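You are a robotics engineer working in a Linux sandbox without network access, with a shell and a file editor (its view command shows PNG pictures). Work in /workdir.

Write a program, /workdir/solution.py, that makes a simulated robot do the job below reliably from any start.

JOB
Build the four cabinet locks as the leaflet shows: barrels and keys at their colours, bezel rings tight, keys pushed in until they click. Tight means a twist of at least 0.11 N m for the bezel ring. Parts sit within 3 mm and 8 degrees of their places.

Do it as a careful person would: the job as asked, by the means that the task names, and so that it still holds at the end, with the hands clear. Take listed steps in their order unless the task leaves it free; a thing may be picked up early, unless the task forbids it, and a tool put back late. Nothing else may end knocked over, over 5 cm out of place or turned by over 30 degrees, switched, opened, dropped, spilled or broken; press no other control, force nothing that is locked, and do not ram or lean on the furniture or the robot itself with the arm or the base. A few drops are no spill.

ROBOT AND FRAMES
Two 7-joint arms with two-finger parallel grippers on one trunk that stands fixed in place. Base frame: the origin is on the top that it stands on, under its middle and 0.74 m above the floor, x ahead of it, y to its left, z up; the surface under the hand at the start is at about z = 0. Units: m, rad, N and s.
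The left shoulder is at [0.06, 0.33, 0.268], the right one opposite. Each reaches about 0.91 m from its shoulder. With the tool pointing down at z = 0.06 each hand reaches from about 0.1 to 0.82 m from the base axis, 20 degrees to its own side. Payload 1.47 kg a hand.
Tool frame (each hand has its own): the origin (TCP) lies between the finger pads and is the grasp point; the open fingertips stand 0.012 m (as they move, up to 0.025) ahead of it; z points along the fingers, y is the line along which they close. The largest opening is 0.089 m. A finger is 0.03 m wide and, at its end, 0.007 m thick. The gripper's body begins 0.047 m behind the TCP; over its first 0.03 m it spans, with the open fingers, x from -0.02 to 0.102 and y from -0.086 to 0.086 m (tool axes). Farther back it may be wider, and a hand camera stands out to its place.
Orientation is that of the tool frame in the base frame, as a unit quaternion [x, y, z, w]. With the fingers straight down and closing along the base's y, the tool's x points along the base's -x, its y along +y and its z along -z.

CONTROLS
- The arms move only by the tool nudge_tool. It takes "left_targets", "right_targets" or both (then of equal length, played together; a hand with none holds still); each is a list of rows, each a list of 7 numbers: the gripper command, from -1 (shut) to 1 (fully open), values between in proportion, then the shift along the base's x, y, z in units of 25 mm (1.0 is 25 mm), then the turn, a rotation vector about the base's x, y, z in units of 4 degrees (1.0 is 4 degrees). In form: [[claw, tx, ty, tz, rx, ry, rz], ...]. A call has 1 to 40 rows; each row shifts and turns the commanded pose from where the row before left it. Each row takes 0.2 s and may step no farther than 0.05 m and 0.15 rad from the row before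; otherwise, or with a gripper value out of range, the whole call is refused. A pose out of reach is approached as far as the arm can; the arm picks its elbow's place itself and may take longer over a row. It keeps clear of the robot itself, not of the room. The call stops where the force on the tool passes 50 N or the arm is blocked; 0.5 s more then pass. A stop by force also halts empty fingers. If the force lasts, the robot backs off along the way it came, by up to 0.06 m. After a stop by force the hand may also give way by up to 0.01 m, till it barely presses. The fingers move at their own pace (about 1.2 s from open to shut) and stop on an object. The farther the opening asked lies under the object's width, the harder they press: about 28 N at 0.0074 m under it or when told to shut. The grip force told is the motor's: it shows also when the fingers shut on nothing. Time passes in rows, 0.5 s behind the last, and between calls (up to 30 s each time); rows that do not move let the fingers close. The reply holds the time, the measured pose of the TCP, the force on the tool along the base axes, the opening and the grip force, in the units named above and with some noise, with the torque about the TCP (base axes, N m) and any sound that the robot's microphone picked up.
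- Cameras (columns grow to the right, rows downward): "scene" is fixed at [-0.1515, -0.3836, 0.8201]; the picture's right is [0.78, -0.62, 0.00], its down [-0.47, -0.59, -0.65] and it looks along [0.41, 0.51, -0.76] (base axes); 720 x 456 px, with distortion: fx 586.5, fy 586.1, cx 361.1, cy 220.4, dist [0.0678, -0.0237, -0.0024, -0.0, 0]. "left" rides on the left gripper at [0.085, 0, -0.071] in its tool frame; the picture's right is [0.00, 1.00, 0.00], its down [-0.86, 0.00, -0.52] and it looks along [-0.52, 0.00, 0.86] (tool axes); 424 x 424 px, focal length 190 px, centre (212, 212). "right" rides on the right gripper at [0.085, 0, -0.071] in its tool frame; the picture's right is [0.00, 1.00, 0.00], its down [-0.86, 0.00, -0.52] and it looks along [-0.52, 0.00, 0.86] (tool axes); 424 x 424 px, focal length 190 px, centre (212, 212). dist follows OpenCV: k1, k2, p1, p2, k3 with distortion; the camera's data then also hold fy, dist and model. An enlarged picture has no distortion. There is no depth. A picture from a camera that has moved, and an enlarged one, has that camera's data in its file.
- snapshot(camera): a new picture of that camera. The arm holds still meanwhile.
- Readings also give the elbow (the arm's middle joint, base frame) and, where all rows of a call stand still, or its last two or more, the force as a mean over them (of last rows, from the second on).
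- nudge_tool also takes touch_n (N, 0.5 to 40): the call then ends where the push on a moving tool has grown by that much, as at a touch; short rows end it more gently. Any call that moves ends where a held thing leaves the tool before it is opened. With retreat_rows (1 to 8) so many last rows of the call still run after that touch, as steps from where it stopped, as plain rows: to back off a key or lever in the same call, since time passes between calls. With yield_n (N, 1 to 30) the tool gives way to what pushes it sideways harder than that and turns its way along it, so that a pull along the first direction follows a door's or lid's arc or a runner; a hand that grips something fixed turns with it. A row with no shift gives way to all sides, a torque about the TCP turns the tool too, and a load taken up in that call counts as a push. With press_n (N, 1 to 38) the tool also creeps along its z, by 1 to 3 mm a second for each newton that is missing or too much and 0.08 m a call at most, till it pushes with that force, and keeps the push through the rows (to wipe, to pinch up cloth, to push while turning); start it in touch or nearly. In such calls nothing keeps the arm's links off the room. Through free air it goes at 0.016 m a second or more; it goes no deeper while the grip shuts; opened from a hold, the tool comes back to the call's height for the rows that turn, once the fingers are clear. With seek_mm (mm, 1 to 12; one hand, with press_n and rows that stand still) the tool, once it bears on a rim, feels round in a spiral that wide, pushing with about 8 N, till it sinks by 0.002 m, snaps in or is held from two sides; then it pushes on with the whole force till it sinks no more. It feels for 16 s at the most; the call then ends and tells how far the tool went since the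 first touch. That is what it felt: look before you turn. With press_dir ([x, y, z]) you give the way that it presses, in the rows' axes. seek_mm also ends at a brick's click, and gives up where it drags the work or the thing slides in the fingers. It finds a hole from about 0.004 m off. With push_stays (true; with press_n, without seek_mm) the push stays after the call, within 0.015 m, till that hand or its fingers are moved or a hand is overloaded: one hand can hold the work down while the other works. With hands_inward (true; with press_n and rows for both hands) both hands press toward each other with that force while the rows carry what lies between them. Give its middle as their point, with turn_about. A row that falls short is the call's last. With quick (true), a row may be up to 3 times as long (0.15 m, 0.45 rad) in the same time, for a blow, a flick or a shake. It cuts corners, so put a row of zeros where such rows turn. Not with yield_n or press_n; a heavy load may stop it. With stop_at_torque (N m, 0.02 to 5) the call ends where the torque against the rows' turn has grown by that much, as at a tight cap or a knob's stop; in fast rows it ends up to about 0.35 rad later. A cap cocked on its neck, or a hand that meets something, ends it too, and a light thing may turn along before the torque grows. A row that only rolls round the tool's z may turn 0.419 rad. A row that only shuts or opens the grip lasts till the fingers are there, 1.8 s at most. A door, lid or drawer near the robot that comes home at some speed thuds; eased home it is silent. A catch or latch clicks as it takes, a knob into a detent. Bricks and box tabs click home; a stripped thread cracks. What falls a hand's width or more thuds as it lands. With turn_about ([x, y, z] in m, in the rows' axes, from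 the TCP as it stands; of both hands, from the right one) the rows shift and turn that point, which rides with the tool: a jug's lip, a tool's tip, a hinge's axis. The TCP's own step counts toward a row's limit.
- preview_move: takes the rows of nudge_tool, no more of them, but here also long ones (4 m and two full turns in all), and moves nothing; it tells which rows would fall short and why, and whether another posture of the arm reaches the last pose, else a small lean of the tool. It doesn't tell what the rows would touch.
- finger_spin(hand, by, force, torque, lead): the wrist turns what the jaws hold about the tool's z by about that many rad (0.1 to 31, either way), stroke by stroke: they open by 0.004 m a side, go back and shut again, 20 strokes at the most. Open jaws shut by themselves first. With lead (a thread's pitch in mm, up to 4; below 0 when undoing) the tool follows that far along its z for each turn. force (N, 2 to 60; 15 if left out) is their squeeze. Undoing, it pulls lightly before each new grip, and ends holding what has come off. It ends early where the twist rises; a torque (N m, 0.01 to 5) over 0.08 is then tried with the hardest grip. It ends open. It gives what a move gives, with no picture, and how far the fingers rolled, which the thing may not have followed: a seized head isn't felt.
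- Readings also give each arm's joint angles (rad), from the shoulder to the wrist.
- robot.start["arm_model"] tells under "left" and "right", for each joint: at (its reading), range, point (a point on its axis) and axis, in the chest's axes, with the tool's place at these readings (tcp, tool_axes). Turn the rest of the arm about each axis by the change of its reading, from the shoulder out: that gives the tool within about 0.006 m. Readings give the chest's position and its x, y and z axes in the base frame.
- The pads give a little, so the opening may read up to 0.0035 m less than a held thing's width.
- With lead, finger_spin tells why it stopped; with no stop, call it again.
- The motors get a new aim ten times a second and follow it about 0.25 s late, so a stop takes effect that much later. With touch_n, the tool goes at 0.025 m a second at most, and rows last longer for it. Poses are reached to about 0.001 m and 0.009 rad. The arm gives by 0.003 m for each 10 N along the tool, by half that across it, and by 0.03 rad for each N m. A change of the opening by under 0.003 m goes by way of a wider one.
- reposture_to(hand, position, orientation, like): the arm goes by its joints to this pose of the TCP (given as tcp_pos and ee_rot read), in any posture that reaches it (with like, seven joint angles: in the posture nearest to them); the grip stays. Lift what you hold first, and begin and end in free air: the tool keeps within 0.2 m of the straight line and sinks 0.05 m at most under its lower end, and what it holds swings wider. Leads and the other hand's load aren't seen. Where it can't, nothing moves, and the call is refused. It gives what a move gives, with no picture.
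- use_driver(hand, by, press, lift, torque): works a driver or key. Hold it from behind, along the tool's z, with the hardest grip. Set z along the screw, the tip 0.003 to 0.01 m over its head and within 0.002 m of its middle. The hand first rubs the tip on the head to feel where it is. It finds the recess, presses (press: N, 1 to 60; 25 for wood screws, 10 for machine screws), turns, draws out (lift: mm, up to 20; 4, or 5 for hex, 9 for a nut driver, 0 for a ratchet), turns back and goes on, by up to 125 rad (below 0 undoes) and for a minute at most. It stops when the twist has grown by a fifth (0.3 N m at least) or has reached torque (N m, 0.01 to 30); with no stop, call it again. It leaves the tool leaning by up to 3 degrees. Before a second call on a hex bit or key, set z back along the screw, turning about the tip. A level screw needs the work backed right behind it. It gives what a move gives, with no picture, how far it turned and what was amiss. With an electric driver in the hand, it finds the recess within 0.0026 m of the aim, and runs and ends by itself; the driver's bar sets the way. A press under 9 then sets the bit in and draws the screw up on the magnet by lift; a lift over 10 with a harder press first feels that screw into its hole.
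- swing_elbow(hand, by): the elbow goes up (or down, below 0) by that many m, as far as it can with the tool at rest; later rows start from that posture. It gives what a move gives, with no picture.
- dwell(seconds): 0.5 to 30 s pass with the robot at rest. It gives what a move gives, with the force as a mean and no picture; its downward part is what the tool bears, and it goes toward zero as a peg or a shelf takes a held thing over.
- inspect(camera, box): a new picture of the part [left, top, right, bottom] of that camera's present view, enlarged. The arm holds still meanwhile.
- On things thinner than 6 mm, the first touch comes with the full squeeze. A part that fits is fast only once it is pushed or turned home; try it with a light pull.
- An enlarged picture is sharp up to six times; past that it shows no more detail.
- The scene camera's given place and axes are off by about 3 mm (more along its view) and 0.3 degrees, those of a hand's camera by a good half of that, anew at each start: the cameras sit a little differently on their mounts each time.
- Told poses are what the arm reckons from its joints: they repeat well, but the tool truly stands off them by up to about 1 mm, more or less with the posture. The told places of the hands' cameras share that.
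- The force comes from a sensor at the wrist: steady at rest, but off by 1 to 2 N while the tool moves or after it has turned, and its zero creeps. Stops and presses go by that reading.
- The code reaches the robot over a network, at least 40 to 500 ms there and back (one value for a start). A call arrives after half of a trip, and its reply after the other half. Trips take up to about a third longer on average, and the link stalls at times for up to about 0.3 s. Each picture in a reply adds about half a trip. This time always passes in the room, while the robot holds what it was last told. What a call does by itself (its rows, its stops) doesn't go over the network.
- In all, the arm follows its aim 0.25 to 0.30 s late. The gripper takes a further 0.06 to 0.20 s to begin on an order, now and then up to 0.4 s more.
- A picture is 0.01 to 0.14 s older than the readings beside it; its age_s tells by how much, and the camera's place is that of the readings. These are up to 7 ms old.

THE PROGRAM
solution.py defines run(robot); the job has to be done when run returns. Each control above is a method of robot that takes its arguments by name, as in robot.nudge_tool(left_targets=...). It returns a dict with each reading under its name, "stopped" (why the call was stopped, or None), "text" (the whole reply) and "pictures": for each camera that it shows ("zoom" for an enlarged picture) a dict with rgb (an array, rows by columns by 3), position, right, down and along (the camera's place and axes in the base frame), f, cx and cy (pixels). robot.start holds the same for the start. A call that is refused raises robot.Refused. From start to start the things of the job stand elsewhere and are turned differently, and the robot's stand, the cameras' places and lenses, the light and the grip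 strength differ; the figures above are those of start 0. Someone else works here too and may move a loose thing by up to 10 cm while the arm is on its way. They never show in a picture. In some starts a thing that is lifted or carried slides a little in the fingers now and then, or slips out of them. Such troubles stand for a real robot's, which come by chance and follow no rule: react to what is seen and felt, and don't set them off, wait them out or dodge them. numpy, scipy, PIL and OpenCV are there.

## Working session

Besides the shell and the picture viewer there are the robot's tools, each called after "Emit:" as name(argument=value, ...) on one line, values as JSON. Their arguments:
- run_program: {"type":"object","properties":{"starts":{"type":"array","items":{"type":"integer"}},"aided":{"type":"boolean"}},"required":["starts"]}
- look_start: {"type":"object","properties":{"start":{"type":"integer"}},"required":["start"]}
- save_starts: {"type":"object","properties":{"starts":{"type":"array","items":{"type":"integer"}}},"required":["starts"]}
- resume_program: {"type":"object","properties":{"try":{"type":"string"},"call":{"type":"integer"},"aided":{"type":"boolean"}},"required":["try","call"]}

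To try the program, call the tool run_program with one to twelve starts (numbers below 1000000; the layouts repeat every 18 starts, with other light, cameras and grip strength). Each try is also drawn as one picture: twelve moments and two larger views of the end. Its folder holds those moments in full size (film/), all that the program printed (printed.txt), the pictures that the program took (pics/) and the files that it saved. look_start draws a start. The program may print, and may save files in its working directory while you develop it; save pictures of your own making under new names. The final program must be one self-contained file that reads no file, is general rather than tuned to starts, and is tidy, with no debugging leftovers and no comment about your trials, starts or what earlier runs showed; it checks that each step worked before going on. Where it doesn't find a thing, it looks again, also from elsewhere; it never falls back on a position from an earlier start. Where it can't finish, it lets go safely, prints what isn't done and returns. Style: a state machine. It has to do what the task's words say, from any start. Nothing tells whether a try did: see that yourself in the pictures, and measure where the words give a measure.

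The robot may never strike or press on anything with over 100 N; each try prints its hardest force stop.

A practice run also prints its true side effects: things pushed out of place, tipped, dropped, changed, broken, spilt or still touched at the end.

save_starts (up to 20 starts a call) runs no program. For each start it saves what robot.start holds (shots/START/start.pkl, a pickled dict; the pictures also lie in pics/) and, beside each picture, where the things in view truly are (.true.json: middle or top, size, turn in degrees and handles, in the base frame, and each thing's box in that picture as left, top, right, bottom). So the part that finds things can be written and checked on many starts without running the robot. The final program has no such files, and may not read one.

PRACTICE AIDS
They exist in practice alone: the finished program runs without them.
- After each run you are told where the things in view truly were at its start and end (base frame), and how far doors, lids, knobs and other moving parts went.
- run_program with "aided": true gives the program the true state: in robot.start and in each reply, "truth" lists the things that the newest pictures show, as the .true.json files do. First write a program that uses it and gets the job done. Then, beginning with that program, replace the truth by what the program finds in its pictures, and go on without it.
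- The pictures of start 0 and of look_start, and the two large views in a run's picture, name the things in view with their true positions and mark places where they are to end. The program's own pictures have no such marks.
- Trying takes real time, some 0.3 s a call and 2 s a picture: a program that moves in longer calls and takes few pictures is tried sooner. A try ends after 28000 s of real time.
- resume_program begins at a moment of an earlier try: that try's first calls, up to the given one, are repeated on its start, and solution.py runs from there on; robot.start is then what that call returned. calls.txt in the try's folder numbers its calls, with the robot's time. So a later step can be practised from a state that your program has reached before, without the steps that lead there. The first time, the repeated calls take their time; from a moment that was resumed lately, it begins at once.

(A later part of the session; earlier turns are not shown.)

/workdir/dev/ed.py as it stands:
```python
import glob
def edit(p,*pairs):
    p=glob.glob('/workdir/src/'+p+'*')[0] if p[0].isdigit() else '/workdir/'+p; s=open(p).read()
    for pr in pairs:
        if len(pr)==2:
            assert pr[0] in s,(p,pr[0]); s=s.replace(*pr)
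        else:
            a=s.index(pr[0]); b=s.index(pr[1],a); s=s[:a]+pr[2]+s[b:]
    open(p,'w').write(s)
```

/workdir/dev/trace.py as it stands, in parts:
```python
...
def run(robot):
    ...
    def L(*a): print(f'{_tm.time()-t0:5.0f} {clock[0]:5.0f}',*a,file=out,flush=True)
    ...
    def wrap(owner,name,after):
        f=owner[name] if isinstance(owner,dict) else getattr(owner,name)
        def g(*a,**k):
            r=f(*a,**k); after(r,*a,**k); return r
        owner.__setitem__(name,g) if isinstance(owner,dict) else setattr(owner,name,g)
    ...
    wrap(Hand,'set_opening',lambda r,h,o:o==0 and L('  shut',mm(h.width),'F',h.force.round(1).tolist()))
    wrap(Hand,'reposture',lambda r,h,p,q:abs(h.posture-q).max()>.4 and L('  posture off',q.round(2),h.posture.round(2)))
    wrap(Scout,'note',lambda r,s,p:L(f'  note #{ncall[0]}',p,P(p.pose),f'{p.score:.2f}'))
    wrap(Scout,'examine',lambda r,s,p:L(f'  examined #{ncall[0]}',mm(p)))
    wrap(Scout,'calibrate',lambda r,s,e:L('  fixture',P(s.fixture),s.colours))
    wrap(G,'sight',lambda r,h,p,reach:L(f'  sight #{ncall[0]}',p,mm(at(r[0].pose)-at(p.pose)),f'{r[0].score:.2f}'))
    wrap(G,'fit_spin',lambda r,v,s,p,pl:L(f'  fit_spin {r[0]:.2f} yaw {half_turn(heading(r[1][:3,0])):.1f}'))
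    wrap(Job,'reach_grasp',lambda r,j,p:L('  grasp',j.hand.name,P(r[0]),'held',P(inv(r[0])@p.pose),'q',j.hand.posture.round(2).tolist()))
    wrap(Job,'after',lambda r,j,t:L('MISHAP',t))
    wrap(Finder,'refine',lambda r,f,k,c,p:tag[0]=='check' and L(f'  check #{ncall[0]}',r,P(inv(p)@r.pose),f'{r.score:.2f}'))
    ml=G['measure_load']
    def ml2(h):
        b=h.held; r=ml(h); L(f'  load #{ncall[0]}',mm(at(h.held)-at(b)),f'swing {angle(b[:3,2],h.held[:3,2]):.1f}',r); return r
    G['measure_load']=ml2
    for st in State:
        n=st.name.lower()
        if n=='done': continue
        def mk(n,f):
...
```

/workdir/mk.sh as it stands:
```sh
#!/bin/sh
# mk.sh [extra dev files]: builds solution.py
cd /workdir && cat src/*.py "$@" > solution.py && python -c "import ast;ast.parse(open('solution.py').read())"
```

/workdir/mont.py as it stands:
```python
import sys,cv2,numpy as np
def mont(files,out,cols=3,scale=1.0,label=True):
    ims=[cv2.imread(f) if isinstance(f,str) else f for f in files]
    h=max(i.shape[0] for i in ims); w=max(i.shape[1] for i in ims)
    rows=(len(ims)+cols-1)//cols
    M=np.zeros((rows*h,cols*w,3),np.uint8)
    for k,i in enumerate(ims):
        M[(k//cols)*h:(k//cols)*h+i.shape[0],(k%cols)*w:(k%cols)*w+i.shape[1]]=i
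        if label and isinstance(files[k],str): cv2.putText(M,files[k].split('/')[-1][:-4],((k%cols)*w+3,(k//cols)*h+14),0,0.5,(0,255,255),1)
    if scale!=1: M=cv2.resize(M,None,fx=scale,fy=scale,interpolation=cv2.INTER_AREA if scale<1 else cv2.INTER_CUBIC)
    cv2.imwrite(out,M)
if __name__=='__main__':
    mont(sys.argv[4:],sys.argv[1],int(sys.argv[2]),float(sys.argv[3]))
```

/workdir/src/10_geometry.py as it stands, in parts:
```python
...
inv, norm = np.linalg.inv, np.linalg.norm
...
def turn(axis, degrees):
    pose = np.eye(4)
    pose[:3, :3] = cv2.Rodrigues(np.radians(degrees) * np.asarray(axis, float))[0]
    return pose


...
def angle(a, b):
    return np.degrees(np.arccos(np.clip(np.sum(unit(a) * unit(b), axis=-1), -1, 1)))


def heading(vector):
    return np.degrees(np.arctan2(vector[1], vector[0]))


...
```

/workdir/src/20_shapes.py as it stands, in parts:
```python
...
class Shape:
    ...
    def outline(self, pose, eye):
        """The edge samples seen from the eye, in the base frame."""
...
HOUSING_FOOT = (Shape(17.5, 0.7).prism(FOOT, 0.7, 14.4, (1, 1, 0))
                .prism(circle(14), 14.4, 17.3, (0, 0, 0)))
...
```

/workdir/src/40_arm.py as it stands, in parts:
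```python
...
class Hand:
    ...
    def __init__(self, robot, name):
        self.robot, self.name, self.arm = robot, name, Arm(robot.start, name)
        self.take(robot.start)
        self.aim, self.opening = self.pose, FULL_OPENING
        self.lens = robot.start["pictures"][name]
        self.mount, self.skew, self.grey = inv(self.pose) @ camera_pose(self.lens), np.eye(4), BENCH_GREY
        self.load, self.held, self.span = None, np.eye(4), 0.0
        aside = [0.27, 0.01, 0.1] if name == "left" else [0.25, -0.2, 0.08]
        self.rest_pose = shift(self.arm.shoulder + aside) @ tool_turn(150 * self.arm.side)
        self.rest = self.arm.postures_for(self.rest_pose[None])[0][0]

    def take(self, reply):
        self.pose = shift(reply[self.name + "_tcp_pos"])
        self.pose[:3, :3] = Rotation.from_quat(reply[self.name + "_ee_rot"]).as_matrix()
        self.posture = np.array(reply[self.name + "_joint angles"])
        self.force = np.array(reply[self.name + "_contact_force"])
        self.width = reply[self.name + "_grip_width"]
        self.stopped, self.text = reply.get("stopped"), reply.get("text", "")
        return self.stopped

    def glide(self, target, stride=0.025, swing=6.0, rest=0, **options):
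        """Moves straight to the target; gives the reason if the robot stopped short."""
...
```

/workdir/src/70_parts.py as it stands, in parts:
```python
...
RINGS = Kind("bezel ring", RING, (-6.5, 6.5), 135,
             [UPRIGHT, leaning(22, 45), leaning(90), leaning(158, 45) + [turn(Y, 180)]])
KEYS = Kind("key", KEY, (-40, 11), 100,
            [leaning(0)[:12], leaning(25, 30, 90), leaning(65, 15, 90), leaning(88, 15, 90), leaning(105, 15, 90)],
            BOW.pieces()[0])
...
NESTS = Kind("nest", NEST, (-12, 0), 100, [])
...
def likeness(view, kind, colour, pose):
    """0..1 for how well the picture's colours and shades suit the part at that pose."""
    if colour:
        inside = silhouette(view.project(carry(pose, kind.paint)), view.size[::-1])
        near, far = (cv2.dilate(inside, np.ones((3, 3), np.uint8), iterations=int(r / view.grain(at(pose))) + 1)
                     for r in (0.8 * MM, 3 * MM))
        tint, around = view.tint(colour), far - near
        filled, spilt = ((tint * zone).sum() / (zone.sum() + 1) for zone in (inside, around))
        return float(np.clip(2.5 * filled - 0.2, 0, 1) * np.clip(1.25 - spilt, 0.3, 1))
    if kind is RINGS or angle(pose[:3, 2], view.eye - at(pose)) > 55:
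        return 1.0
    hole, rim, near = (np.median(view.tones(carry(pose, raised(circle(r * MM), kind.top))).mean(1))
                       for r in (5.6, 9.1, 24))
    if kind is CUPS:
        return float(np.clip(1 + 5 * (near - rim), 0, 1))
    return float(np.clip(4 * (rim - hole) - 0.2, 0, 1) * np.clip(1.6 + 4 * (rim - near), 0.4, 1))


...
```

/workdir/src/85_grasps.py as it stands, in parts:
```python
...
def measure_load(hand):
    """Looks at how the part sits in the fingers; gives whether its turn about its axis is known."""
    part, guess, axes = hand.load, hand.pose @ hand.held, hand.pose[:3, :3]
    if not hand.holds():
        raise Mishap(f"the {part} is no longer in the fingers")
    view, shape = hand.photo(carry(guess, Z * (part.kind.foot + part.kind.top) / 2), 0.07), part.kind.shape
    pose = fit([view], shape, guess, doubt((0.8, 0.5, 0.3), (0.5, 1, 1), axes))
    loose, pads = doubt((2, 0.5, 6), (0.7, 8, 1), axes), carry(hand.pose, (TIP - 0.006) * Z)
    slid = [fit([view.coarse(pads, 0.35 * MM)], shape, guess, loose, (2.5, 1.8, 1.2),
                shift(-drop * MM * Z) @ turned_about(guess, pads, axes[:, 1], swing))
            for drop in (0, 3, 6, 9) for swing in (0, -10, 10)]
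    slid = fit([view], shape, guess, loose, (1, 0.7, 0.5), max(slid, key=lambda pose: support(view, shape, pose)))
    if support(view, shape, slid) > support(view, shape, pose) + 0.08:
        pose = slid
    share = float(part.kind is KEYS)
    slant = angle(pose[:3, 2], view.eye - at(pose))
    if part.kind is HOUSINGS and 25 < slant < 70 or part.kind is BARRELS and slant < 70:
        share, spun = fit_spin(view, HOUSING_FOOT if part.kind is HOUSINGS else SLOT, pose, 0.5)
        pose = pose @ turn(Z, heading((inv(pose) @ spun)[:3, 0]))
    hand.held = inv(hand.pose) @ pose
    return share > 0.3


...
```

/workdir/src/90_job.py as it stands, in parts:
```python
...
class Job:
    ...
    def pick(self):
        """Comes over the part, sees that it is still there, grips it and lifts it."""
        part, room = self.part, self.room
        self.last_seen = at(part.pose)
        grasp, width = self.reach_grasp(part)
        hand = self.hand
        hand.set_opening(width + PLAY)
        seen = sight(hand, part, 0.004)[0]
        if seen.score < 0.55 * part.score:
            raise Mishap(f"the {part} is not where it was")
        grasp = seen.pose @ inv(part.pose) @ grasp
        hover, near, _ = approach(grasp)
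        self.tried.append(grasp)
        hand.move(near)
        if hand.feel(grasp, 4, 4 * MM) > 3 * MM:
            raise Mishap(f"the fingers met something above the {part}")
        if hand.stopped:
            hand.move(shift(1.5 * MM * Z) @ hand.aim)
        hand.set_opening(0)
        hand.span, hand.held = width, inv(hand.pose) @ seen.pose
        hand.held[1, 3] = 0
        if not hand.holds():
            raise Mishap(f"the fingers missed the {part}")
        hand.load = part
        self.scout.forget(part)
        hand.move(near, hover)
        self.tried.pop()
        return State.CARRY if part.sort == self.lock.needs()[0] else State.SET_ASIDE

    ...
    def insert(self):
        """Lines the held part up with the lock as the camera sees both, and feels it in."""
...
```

```bash
cd /workdir && cat src/50* src/60* dev/lib.py
```

```text
# ---------------------------------------------------------------------------- free room

MAP_CORNER, MAP_SIZE = np.array([-0.2, -0.8]), (1000, 1500)
MARGINS = (1, 3, 6, 10, 50)
HUB = np.array([0.3, 0.0, 0.0])
LEAFLET_WIDTH, LEAFLET_DEPTH, LEAFLET_HEIGHT = 0.42, 0.19, 0.266
MAST_BAR = box_planes(np.eye(4), [-0.11, -0.026, 0.09], [0.072, 0.026, 0.12])
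MAST_BALLS = np.array([[0, 0, 0.03, 0.025], [0, 0, 0.07, 0.025]]
                      + [[-0.19 * (z - 0.115), 0, z, 0.035] for z in np.arange(0.13, 0.8, 0.05)])


def leaflet_planes(pose, width=LEAFLET_WIDTH):
    """The wedge that the leaflet's stand takes up behind the middle of its foot."""
    face = pose[:3, :3] @ unit(np.array([-LEAFLET_HEIGHT, 0, LEAFLET_DEPTH]))
    return np.r_[box_planes(pose, [0, -width / 2, -1], [LEAFLET_DEPTH, width / 2, LEAFLET_HEIGHT]),
                 [np.r_[face, face @ at(pose) + 4 * MM]]]


def cells(points):
    return np.clip(((points[..., :2] - MAP_CORNER) / MM + 0.5).astype(np.int32), 0, np.array(MAP_SIZE) - 1)


def stamp(heights, points):
    """Raises the map under a convex piece to the height of its top."""
    hull = cv2.convexHull(np.int32(cells(points)))[:, 0]
    (x0, y0), (x1, y1) = hull.min(0), hull.max(0) + 1
    patch = np.zeros((x1 - x0, y1 - y0), np.float32)
    cv2.fillConvexPoly(patch, np.int32(hull - [x0, y0])[:, ::-1].copy(), float(points[:, 2].max()))
    heights[x0:x1, y0:y1] = np.maximum(heights[x0:x1, y0:y1], patch)


def height_at(heights, points):
    index = cells(points)
    return heights[index[..., 0], index[..., 1]]


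def ball_gaps(points, centres, radii):
    """For each point of each stack, the distance to the nearest ball."""
    points, centres, radii = (a.astype(np.float32) for a in (points, centres, radii))
    squares = ((points ** 2).sum(-1)[..., None] + (centres ** 2).sum(-1)[..., None, :]
               - 2 * points @ np.swapaxes(centres, -1, -2))
    return (np.sqrt(np.maximum(squares, 0)) - radii).min(-1)


class Room:
    """What the arms must keep clear of, and the choice of postures and ways that do."""

    def __init__(self, hands):
        self.hands = hands
        self.floor = np.zeros(MAP_SIZE, np.float32)
        stamp(self.floor, raised(circle(0.046), 0.09))
        self.walls = [np.array([[0, -1, 0, -0.49]]), np.array([[-1, 0, 0, -0.68]])]
        self.leaflet = leaflet_planes(shift(0.39 * X), 2)
        self.furnish([])

    def furnish(self, pieces):
        """Maps the heights of the floor and these pieces, widened by each of the margins."""
        heights = self.floor.copy()
        for points in pieces:
            stamp(heights, points)
        self.heights = []
        for growth in np.diff((0,) + MARGINS):
            form = cv2.MORPH_ELLIPSE if growth < 10 else cv2.MORPH_RECT
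            heights = cv2.dilate(heights, cv2.getStructuringElement(form, (2 * growth + 1,) * 2))
            self.heights.append(heights)

    def headroom(self, tools, points, margin, lowest=0.0):
        """How high the lowest of the tool's points is over the map, for each pose."""
        spots = points @ np.swapaxes(tools[:, :3, :3], 1, 2) + at(tools)[:, None]
        return (spots[..., 2] - np.maximum(lowest, height_at(self.heights[MARGINS.index(margin)], spots))).min(1)

    def crowding(self, tools, fingers, body):
        """A cost for tool poses close to things on the bench; infinite where they would touch."""
        cost = np.where(self.headroom(tools, fingers, 1) > MM, 0, np.inf)
        free = np.isfinite(cost)
        if free.any():
            tools = tools[free]
            over = self.headroom(tools, body, 10)
            cost[free] += (2 * (self.headroom(tools, fingers, 3) < MM) + (self.headroom(tools, fingers, 6) < MM)
                           + np.where(over > 3 * MM, np.maximum(0, 1.5 - over / 0.01), np.inf))
        return cost

    def other(self, hand):
        return next(h for h in self.hands if h is not hand)

    def gaps(self, hand, postures, points, other_posture):
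        """How much more than needed the arm and the tool's points keep from all that stands up."""
        arm, other = hand.arm, self.other(hand).arm
        tools, balls = arm.shape(postures)
        spots = points @ np.swapaxes(tools[:, :3, :3], 1, 2) + at(tools)[:, None]
        other_tool, other_balls = (a[0] for a in other.shape(other_posture[None]))
        other_hand = carry(other_tool, np.array([[0, 0, -0.09], [0.07, 0, -0.08], [0, 0, -0.02]]))
        centres = np.r_[MAST_BALLS[:, :3], other_balls, other_hand]
        radii = np.r_[MAST_BALLS[:, 3], other.radii, 0.09, 0.05, 0.07]
        moving = np.concatenate([spots, balls[:, 6:]], 1)
        sizes = np.r_[np.zeros(len(points)), arm.radii[6:] + 0.008]
        gaps = ball_gaps(moving, centres, radii) - np.where(sizes, 0.032, 0.02)
        for planes, margin in [(MAST_BAR, 0.009), (self.leaflet, 0.015)] + [(w, 0.02) for w in self.walls]:
            gaps = np.minimum(gaps, (moving @ planes[:, :3].T - planes[:, 3]).max(-1) - margin)
        own = ball_gaps(np.concatenate([spots, balls[:, -4:]], 1), balls[:, :arm.trunk], arm.radii[:arm.trunk])
        own -= np.r_[np.zeros(len(points)), arm.radii[-4:]] + 0.02
        limbs = balls[:, arm.trunk:]
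        low = limbs[..., 2] - arm.radii[arm.trunk:] - height_at(self.heights[-1], limbs) - 0.01
        return np.c_[gaps - sizes, own, low].min(1)

    def follow(self, hand, chains, points, branch):
        """For chains of poses that the arm can pass: their numbers, first postures and costs."""
        entries, good = hand.arm.postures_for(chains[:, 0], *branch)
        postures, costs = entries.copy(), np.zeros(len(chains))
        for link in range(chains.shape[1]):
            index = np.flatnonzero(good)
            if len(index):
                after, reached = hand.arm.solve(chains[index, link], postures[index])
                gaps = self.gaps(hand, after, points, self.other(hand).rest)
                good[index] = reached & (gaps > 0) & (abs(after - postures[index]).max(1) < 0.8)
                costs[index] += (hand.arm.strain(after) + np.maximum(0, 1 - gaps / 0.03)) / chains.shape[1]
                postures[index] = after
        costs += abs(entries - hand.posture) @ [0.2, 0.2, 0.2, 0.2, 0.2, 0.2, 0.1]
        return zip(np.flatnonzero(good), entries[good], costs[good])

    def options(self, hands, chains, costs, points, shelf=100):
        """Yields (hand, chain number, first posture) for chains of poses, good ones first."""
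        order = np.argsort(costs, kind="stable")[:np.isfinite(costs).sum()]
        for branches in (((0, False), (0, True)), ((-0.6, False), (0.6, False))):
            for first in range(0, len(order), shelf):
                index = order[first:first + shelf]
                found = [(cost + costs[index[i]], hand, index[i], entry)
                         for hand, branch in itertools.product(hands, branches)
                         for i, entry, cost in self.follow(hand, chains[index], points, branch)]
                for option in sorted(found, key=lambda option: option[0]):
                    yield option[1:]

    def passable(self, hand, first, last, points):
        """Whether the arm can go from one posture to the other, all joints at once."""
        postures = np.linspace(first, last, int(abs(last - first).max() / 0.03) + 4)
        gaps = np.minimum(self.gaps(hand, postures, points, self.other(hand).posture),
                          self.headroom(hand.arm.shape(postures)[0], points, 10, 0.04) - 0.015)
        gained = np.minimum(np.maximum.accumulate(gaps), np.maximum.accumulate(gaps[::-1])[::-1])
        return (gaps > np.minimum(0, gained - 2 * MM)).all()

    def route(self, hand, pose, posture):
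        """Stops (pose, posture) on a free way to the pose: straight, else higher up; or None."""
        points = tool_points(hand)
        middle = np.array([shift(HUB + [-0.03, 0.1 * hand.arm.side, 0.3]) @ tool_turn(140 * hand.arm.side)])
        middle = (middle[0], hand.arm.postures_for(middle)[0][0])

        def stop_over(low_pose, low_posture, lift):
            high = shift(lift * Z + 0.3 * lift * unit((HUB - at(low_pose)) * [1, 1, 0])) @ low_pose
            postures, good = hand.arm.solve(high[None], low_posture[None])
            good &= self.gaps(hand, postures, points, self.other(hand).posture) > 0
            return [(high, postures[0])] if lift and good[0] else []

        lifts = (0, 0.04, 0.1, 0.2)
        leave = {lift: stop_over(hand.pose, hand.posture, lift) for lift in lifts}
        arrive = {lift: stop_over(pose, posture, lift) for lift in lifts}
        known = {}
        for between, (up, down) in itertools.product(([], [middle]), sorted(itertools.product(lifts, lifts), key=sum)):
            stops = leave[up] + between + arrive[down] + [(pose, posture)]
            for first, last in zip([hand.posture] + [stop[1] for stop in stops], [stop[1] for stop in stops]):
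                leg = first.tobytes() + last.tobytes()
                if leg not in known:
                    known[leg] = self.passable(hand, first, last, points)
                if not known[leg]:
                    break
            else:
                return stops
        return None

    def travel(self, hand, pose, posture):
        """Takes the hand to the pose; False where there is no way or the robot refuses it."""
        stops = self.route(hand, pose, posture)
        try:
            for stop in stops or ():
                if hand.reposture(*stop):
                    raise Mishap(f"the {hand.name} arm was stopped: {hand.stopped}")
        except hand.robot.Refused:
            return False
        return stops is not None

    def park(self, hand):
        if abs(hand.posture - hand.rest).max() > 0.15:
            self.travel(hand, hand.rest_pose, hand.rest)

    def reach(self, options, chains, tries=25):
        """Goes to the start of the first option that works; gives (hand, index) or None."""
        for hand, index, posture in itertools.islice(options, tries):
            self.park(self.other(hand))
            if self.travel(hand, chains[index, 0], posture):
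                return hand, index
        return None


def tool_points(hand, opening=None):
    """Points on the hand and on what it holds, in the tool frame."""
    opening = hand.width if opening is None else opening
    load = [carry(hand.held, piece)[::3] for piece in hand.load.kind.pieces] if hand.load else []
    return np.concatenate([finger_points(opening, opening)[::4], body_points(opening)] + load)


# ---------------------------------------------------------------------------- the fixed things

COLOURS = ("red", "yellow", "green", "blue")
BOARD_HEIGHT = 0.008


def blobs(view, colour, height):
    """The outlines of the picture's patches of that colour, laid on a level plane."""
    mask = cv2.morphologyEx(view.tint(colour).astype(np.uint8), cv2.MORPH_OPEN, np.ones((3, 3), np.uint8))
    contours = cv2.findContours(mask, cv2.RETR_EXTERNAL, cv2.CHAIN_APPROX_NONE)[0]
    return [view.on_level(contour[:, 0], height)[:, :2].astype(np.float32) for contour in contours]


def find_fixture(views):
    """The fixture's pose, tried from every patch of colour that has a colour mark's size."""
    best, best_score = None, 80
    firmness, reaches = doubt((9, 9, 2), (0.2, 0.2, 4)), (7, 5, 3, 2, 1.5)
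    for view, colour in itertools.product(views, COLOURS):
        for blob in blobs(view, colour, PATCH[2]):
            middle, sides, degrees = cv2.minAreaRect(blob / MM)
            if abs(min(sides) - 15.5) > 3 or abs(max(sides) - 25.5) > 3:
                continue
            for flip, y in itertools.product((0, 180), NEST_ROW):
                pose = (shift(np.r_[middle, 0] * MM) @ turn(Z, degrees + flip + 90 * (sides[0] > sides[1]))
                        @ shift([-PATCH[0], -y * MM, 0]))
                pose = fit([view], FIXTURE, pose, firmness, reaches)
                if support(view, FIXTURE, pose) < 0.5:
                    continue
                score = sum((support(other, FIXTURE, fit([other], FIXTURE, pose, firmness, reaches)) - 0.45)
                            * other.edges(FIXTURE, pose)[3].sum() for other in views)
                if score > best_score:
                    best, best_score = levelled(pose), score
    return best


def levelled(pose):
    return shift(at(pose) * [1, 1, 0]) @ turn(Z, heading(pose[:3, 0]))


def mark_colours(views, fixture):
    """The colour of the mark at each nest, or None unless all four show."""
    shares = np.zeros((4, 4))
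    for view, (n, y), (c, colour) in itertools.product(views, enumerate(NEST_ROW), enumerate(COLOURS)):
        points = carry(fixture, PATCH + block((-5, y - 10, 0), (5, y + 10, 0.1), 2.5))
        if view.shows(points).all():
            shares[n, c] = max(shares[n, c], sample(view.tint(colour), view.project(points)).mean())
    order = max(itertools.permutations(range(4)), key=lambda order: shares[range(4), order].sum())
    return [COLOURS[c] for c in order] if np.sort(shares[range(4), order])[1] > 0.3 else None


def find_leaflet(views):
    """The pose of the middle of the leaflet's foot, x pointing behind it, from its rim,
    which is brighter and less blue than the bench."""
    slope = unit(np.array([LEAFLET_DEPTH, 0, LEAFLET_HEIGHT]))
    rim = [(y * Y, slope) for y in np.linspace(-0.19, 0.19, 16)]
    rim += [(side * LEAFLET_WIDTH / 2 * Y + s * slope, -side * Y)
            for side in (-1, 1) for s in np.linspace(0.02, 0.1, 5)]
    rim, inward = (np.array(column) for column in zip(*rim))
    papers = [np.dstack([view.logs.min(2), 2 * (view.logs[..., 0] - view.logs[..., 2])]) for view in views]

    def contrast(places, step):
        poses = np.array([shift([x, y, 0]) @ turn(Z, yaw) for x, y, yaw in places])
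        sides = [points @ poses[:, :3, :3].transpose(0, 2, 1) + at(poses)[:, None]
                 for points in (rim + step * inward, rim - step * inward)]
        total, count = 0, 0
        for view, paper in zip(views, papers):
            shown = view.shows(sides[0]) & view.shows(sides[1])
            inside, outside = (sample(paper, view.project(points)) for points in sides)
            total, count = total + shown * np.clip((inside - outside).min(-1), -0.05, 0.25), count + shown
        return (total / np.maximum(count, 1)).mean(1)

    places = np.array(list(itertools.product(np.arange(0.3, 0.68, 0.015), np.arange(-0.4, 0.4, 0.02), range(-24, 25, 4))))
    place = places[contrast(places, 0.012).argmax()]
    for step in (0.006, 0.003):
        places = place + np.array(list(itertools.product(range(-4, 5), repeat=3))) * step * [0.5, 0.8, 150]
        scores = contrast(places, step)
        place = places[scores > scores.max() - 0.003].mean(0)
    return shift([place[0], place[1], 0]) @ turn(Z, place[2]) if scores.max() > 0.06 else None


def find_boards(views):
    """The corner points of the wooden boards."""
    wood = np.zeros(MAP_SIZE, np.float32)
    for view in views:
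        for blob in blobs(view, "wood", BOARD_HEIGHT):
            if cv2.contourArea(blob / MM) > 900 and blob[:, 0].min() > 0.02:
                stamp(wood, raised(blob, 1))
    contours = cv2.findContours(wood.astype(np.uint8), cv2.RETR_EXTERNAL, cv2.CHAIN_APPROX_SIMPLE)[0]
    return [raised(cv2.boxPoints(cv2.minAreaRect(contour))[:, ::-1] * MM + MAP_CORNER, BOARD_HEIGHT)
            for contour in contours]


def calibrate(views, fixture):
    """How a camera truly sits against its told pose, from views of the fixture; also its pose."""
    told, skew, guess = [view.camera for view in views], np.eye(4), fixture
    firm_fixture, firm_skew = doubt((9, 9, 0.05), (0.1, 0.1, 2)), doubt((2, 2, 3), (0.25, 0.25, 0.25))
    for view in views:
        apparent = slide(view.coarse(at(fixture), 0.7 * MM), FIXTURE, fixture, 0.012)[1]
        view.camera = shift(at(fixture) - at(apparent)) @ view.camera
    for reach in (2.5, 2, 1.5, 1, 0.8, 0.8):
        matrix, vector = np.zeros((12, 12)), np.zeros(12)
        matrix[:6, :6], vector[:6] = firm_fixture, firm_fixture @ step_between(fixture, guess)
        matrix[6:, 6:] = firm_skew
        for view, camera in zip(views, told):
            axes, lever = camera[:3, :3], np.cross(np.eye(3), at(fixture) - at(camera))
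            effect = np.c_[np.eye(6), np.block([[-axes, lever @ axes], [np.zeros((3, 3)), -axes]])]
            stiffness, force = pull(view, FIXTURE, fixture, reach * MM)
            present = effect[:, 6:] @ step_between(np.eye(4), inv(camera) @ view.camera)
            matrix += effect.T @ stiffness @ effect
            vector += effect.T @ (force + stiffness @ present)
        solution = np.linalg.solve(matrix, vector)
        fixture, skew = nudged(fixture, solution[:6]), nudged(np.eye(4), solution[6:])
        for view, camera in zip(views, told):
            view.camera = camera @ skew
    return skew, fixture


import sys,glob,pickle,time,json
sys.path[:0]=['/workdir/dev','/workdir']
for _f in sorted(glob.glob('/workdir/src/*.py')): exec(compile(open(_f).read(),_f,'exec'))
from mont import mont
np.set_printoptions(precision=4,suppress=True,linewidth=200)
def mkview(p,mount=np.eye(4)):
    c=np.eye(4); c[:3]=np.array([p[k] for k in('right','down','along','position')]).T
    return View(p['rgb'],c@mount,p['f'],(p['cx'],p['cy']))
def loadpic(f):
    f=f[:-4] if f.endswith('.png') else f
    d=json.load(open(f+'.json')); d['rgb']=cv2.imread(f+'.png')[:,:,::-1].copy(); return d
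def draw(view,items,centre=None,size=0.06,out=420,text=''):
    """items: (shape,pose)"""
    if centre is None: c=view.size/2-.5; half=view.size[0]/2
    else: c=view.project(centre); half=size/2/view.grain(centre)
    s=out/2/half; M=np.array([[s,0,out/2-s*c[0]],[0,s,out/2-s*c[1]]])
    im=cv2.warpAffine(view.rgb[:,:,::-1].astype(np.float32),M,(out,out),flags=cv2.INTER_CUBIC).clip(0,255)
    im=(255*(im/max(im.max(),1))**.75).astype(np.uint8).copy()
    for k,(sh,po) in enumerate(items):
        for u in view.edges(sh,po)[1]:
            u=M@[*u,1]; cv2.circle(im,(int(u[0]*16),int(u[1]*16)),12,[(0,0,255),(0,255,0),(255,0,255),(0,255,255)][k%4],-1,cv2.LINE_AA,4)
    cv2.putText(im,text,(3,14),0,.5,(0,255,255)); return im
def tune(make,params,cases,firm,rounds=3,step=0.15,fixed=()):
    """cases: list of [views,pose]; maximises support over dims"""
    def total(p,keep=False):
        sh=make(**p); s=[]
        for c in cases:
            po=fit(c[0],sh,c[2] if len(c)>2 else c[1],firm,(0.8,0.5),start=c[1]); s.append(support(c[0],sh,po))
            if keep: c[1]=po
        return np.mean(s)
    for r in range(rounds):
        for k in params:
            if k in fixed: continue
            d=np.array([-2,-1,0,1,2])*step; v=[total({**params,k:params[k]+x}) for x in d]
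            a,b,_=np.polyfit(d,v,2); params[k]=round(float(params[k]+(np.clip(-b/2/a,d[0],d[-1]) if a<0 else d[np.argmax(v)])),2)
        print(round(total(params,True),3),params,flush=True)
    return params
class FakeRobot:
    class Refused(Exception): pass
    def __init__(s,i): s.start=pickle.load(open(f'/workdir/shots/{i}/start.pkl','rb'))
def layout(i):
    T=[]
    for c in ('scene','left','right'):
        d=json.load(open(f'/workdir/shots/{i}/pics/000_{c}.true.json')); d=d if isinstance(d,list) else d[[k for k in d if isinstance(d[k],list)][0]]
        for t in d:
            if not any(u['name']==t['name'] and u['centre']==t['centre'] for u in T): T.append(t)
    return T
RUNS=(38,40,43,44,45,48,49,50,52)
def load10(n):
    truth,log,sk,F=pickle.load(open(f'/workdir/runs/010_start{n}/log.pkl','rb'))
    for e in log: e['v']=View(e['rgb'],e['told']@sk[e['hand']],e['f'],e['c'],e['screens'])
    for h in HANDS:
        g=np.median([e['v'].tones(carry(F,np.array([[x,y,10] for x in(-12,0,12,22) for y in(-56,0,56)])*MM)) for e in log if e['tag']=='calib' and e['hand']==h],(0,1))
        for e in log:
            if e['hand']==h: e['v'].grey=g
    return truth,log,F
def kind_of(name):
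    k=[k for k in (HOUSINGS,BARRELS,RINGS,KEYS) if k.name in name]; return (k[0],name.split()[0] if k[0].paint is not None else None) if k else (None,None)
def floor_of(F):
    fl=np.zeros(MAP_SIZE,np.float32); x,y,_=at(F)
    for p in [raised(oblong(.228,.128,0,(x+.029,y+s*.235)),.008) for s in(-1,1)]+[carry(F,p) for p in FIXTURE.pieces()]: stamp(fl,p)
    return fl
ORDER=(HOUSINGS,BARRELS,RINGS,KEYS)
def views_of(run):
    f=open(glob.glob(f'/workdir/runs/{run}*/views.pkl')[0],'rb'); out=[]
    while True:
        try: e=pickle.load(f)
        except EOFError: return out
        e['v']=View(cv2.imdecode(e.pop('jpg'),1),e['cam'],e['f'],e['c'],e['screens'],e['grey']); out.append(e)
```

```bash
cd /workdir && cat > /tmp/e.py <<'EOF'
import sys; sys.path.insert(0,'/workdir/dev')
from ed import edit
edit('70',("    if kind is RINGS or angle(","    if kind in (RINGS, NESTS) or angle("))
edit('40',("        self.load, self.held, self.span = None, np.eye(4), 0.0\n","        self.load, self.held, self.span, self.turn_score = None, np.eye(4), 0.0, 0.0\n"),
 ("        return self.stopped\n\n    def glide","        if \"left the tool\" in (self.stopped or \"\"):\n            self.span = np.inf\n        return self.stopped\n\n    def glide"))
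edit('85',("    share = float(part.kind is KEYS)\n","" ),
 ("        pose = pose @ turn(Z, heading((inv(pose) @ spun)[:3, 0]))\n","        if share > hand.turn_score:\n            pose, hand.turn_score = pose @ turn(Z, heading((inv(pose) @ spun)[:3, 0])), share\n"),
 ("    return share > 0.3\n","    return part.kind is KEYS or hand.turn_score > 0.3\n"))
edit('90',("        hand.load = part\n","        hand.load, hand.turn_score = part, 0.0\n"))
edit('dev/trace.py',("    wrap(Job,'after',lambda r,j,t:L('MISHAP',t))\n","""    def mis(r,j,t):
        L('MISHAP',t)
        if j.mishaps>=G.get('MAXMIS',8): raise RuntimeError('too many mishaps')
    wrap(Job,'after',mis)
"""))
EOF
python3 /tmp/e.py; cat > /tmp/o.py <<'EOF'
exec(open('/workdir/dev/lib.py').read())
for a in range(0,180,5):
    eye=np.array([np.cos(np.radians(a))*.085,np.sin(np.radians(a))*.085,.1])
    r=HOUSING_FOOT.outline(np.eye(4),eye); v=r[abs(r[:,5])>.9]
    print(a,collections.Counter(map(tuple,(v[:,:2]*1000).round(1).tolist())))
EOF
timeout 100 python3 /tmp/o.py; ./mk.sh dev/trace.py
```

```text
0 Counter({(1.4, 10.9): 3, (1.4, -10.9): 3})
5 Counter({(2.8, -10.6): 4, (0.0, 11.0): 2})
10 Counter({(0.0, 11.0): 4, (2.8, -10.6): 2})
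15 Counter({(-1.4, 10.9): 3, (4.2, -10.2): 3})
20 Counter({(5.5, -9.5): 4, (-2.8, 10.6): 2})
25 Counter({(-2.8, 10.6): 4, (5.5, -9.5): 2})
30 Counter({(-4.2, 10.2): 3, (6.7, -8.7): 3})
35 Counter({(7.8, -7.8): 4, (-5.5, 9.5): 2})
40 Counter({(-5.5, 9.5): 4, (7.8, -7.8): 2})
45 Counter({(-6.7, 8.7): 3, (8.7, -6.7): 3})
50 Counter({(9.5, -5.5): 4, (-7.8, 7.8): 2})
55 Counter({(-7.8, 7.8): 4, (9.5, -5.5): 2})
60 Counter({(-8.7, 6.7): 3})
65 Counter({(-9.5, 5.5): 2})
70 Counter({(-9.5, 5.5): 4})
75 Counter({(-9.5, 5.5): 5})
80 Counter({(-9.5, 5.5): 7})
85 Counter({(9.5, 5.5): 10, (-9.5, 5.5): 8})
90 Counter({(9.5, 5.5): 9, (-9.5, 5.5): 9})
95 Counter({(-9.5, 5.5): 10, (9.5, 5.5): 8})
100 Counter({(9.5, 5.5): 7})
105 Counter({(9.5, 5.5): 5})
110 Counter({(9.5, 5.5): 4})
115 Counter({(9.5, 5.5): 2})
120 Counter({(8.7, 6.7): 3})
125 Counter({(7.8, 7.8): 4, (-9.5, -5.5): 2})
130 Counter({(-9.5, -5.5): 4, (7.8, 7.8): 2})
135 Counter({(6.7, 8.7): 3, (-8.7, -6.7): 3})
140 Counter({(5.5, 9.5): 4, (-7.8, -7.8): 2})
145 Counter({(-7.8, -7.8): 4, (5.5, 9.5): 2})
150 Counter({(4.2, 10.2): 3, (-6.7, -8.7): 3})
155 Counter({(2.8, 10.6): 4, (-5.5, -9.5): 2})
160 Counter({(-5.5, -9.5): 4, (2.8, 10.6): 2})
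165 Counter({(1.4, 10.9): 3, (-4.2, -10.2): 3})
170 Counter({(0.0, 11.0): 4, (-2.8, -10.6): 2})
175 Counter({(-2.8, -10.6): 4, (0.0, 11.0): 2})
```

Emit:
run_program(starts=[55,57], aided=true)

```text
start 55: the program ran to its end; ended at 1126 s after 549 calls; force stops 0; side effects: none; picture: runs/012_start55/film.png
truly, at the start (base frame, m): lock housing middle [0.417, 0.068, 0.018], turned 27.0 degrees; red barrel middle [0.338, -0.1, 0.027], turned 165.0 degrees; lock housing middle [0.464, 0.129, 0.018], turned 78.0 degrees; yellow barrel middle [0.185, -0.163, 0.017], turned 45.0 degrees; lock housing middle [0.236, 0.061, 0.018], turned 27.0 degrees; green barrel middle [0.468, -0.075, 0.017], turned -114.0 degrees; lock housing middle [0.396, 0.001, 0.018], turned 43.0 degrees; blue barrel middle [0.299, -0.207, 0.025], turned -90.0 degrees; bezel ring middle [0.233, 0.332, 0.007], turned -6.0 degrees; red key middle [0.299, -0.266, 0.033], turned -90.0 degrees; bezel ring middle [0.364, 0.262, 0.015], turned -87.0 degrees; yellow key middle [0.407, -0.266, 0.033], turned -90.0 degrees; bezel ring middle [0.314, 0.386, 0.007], turned -15.0 degrees; green key middle [0.245, -0.266, 0.033], turned -90.0 degrees; bezel ring middle [0.5, 0.278, 0.007], turned -167.0 degrees; blue key middle [0.353, -0.266, 0.033], turned -90.0 degrees
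truly, at the end (base frame, m): lock housing middle [0.296, -0.029, 0.028], turned 86.0 degrees; red barrel middle [0.296, 0.082, 0.032], turned 90.0 degrees; lock housing middle [0.296, -0.085, 0.028], turned -93.0 degrees; yellow barrel middle [0.296, 0.027, 0.032], turned 88.0 degrees; lock housing middle [0.296, 0.082, 0.028], turned -93.0 degrees; green barrel middle [0.296, -0.03, 0.032], turned -90.0 degrees; lock housing middle [0.296, 0.027, 0.028], turned 87.0 degrees; blue barrel middle [0.296, -0.085, 0.032], turned -90.0 degrees; bezel ring middle [0.296, 0.027, 0.045], turned -53.0 degrees; red key middle [0.297, 0.082, 0.049], turned -89.0 degrees; bezel ring middle [0.296, 0.082, 0.045], turned -101.0 degrees; yellow key middle [0.297, 0.027, 0.049], turned -91.0 degrees; bezel ring middle [0.296, -0.085, 0.045], turned -44.0 degrees; green key middle [0.297, -0.03, 0.049], turned -89.0 degrees; bezel ring middle [0.296, -0.029, 0.045], turned 151.0 degrees; blue key middle [0.297, -0.085, 0.049], turned -89.0 degrees

start 57: the program ran to its end; ended at 1101 s after 510 calls; force stops 0; side effects: none; picture: runs/012_start57/film.png
truly, at the start (base frame, m): lock housing middle [0.396, 0.059, 0.018], turned 114.0 degrees; red barrel middle [0.388, -0.101, 0.017], turned 170.0 degrees; lock housing middle [0.151, 0.093, 0.018], turned 139.0 degrees; yellow barrel middle [0.18, -0.001, 0.017], turned 39.0 degrees; lock housing middle [0.276, 0.34, 0.026], turned 61.0 degrees; green barrel middle [0.382, -0.032, 0.017], turned -77.0 degrees; lock housing middle [0.232, 0.005, 0.018], turned -139.0 degrees; blue barrel middle [0.423, -0.009, 0.017], turned 60.0 degrees; bezel ring middle [0.072, 0.098, 0.007], turned 18.0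 degrees; red key middle [0.299, -0.216, 0.033], turned -90.0 degrees; bezel ring middle [0.429, 0.145, 0.007], turned -172.0 degrees; yellow key middle [0.407, -0.216, 0.033], turned -90.0 degrees; bezel ring middle [0.295, 0.26, 0.015], turned -95.0 degrees; green key middle [0.245, -0.216, 0.033], turned -90.0 degrees; bezel ring middle [0.438, 0.211, 0.011], turned -64.0 degrees; blue key middle [0.353, -0.216, 0.033], turned -90.0 degrees
truly, at the end (base frame, m): lock housing middle [0.296, 0.076, 0.028], turned 87.0 degrees; red barrel middle [0.296, 0.132, 0.032], turned -91.0 degrees; lock housing middle [0.296, 0.02, 0.028], turned 86.0 degrees; yellow barrel middle [0.296, 0.076, 0.032], turned 93.0 degrees; lock housing middle [0.296, -0.035, 0.028], turned 88.0 degrees; green barrel middle [0.296, 0.019, 0.032], turned -92.0 degrees; lock housing middle [0.296, 0.133, 0.028], turned -94.0 degrees; blue barrel middle [0.297, -0.035, 0.032], turned 91.0 degrees; bezel ring middle [0.296, -0.035, 0.045], turned -42.0 degrees; red key middle [0.297, 0.132, 0.049], turned -91.0 degrees; bezel ring middle [0.296, 0.076, 0.045], turned 169.0 degrees; yellow key middle [0.297, 0.076, 0.049], turned -88.0 degrees; bezel ring middle [0.296, 0.133, 0.045], turned -108.0 degrees; green key middle [0.297, 0.019, 0.049], turned -92.0 degrees; bezel ring middle [0.296, 0.02, 0.045], turned -71.0 degrees; blue key middle [0.297, -0.035, 0.049], turned -88.0 degrees
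```

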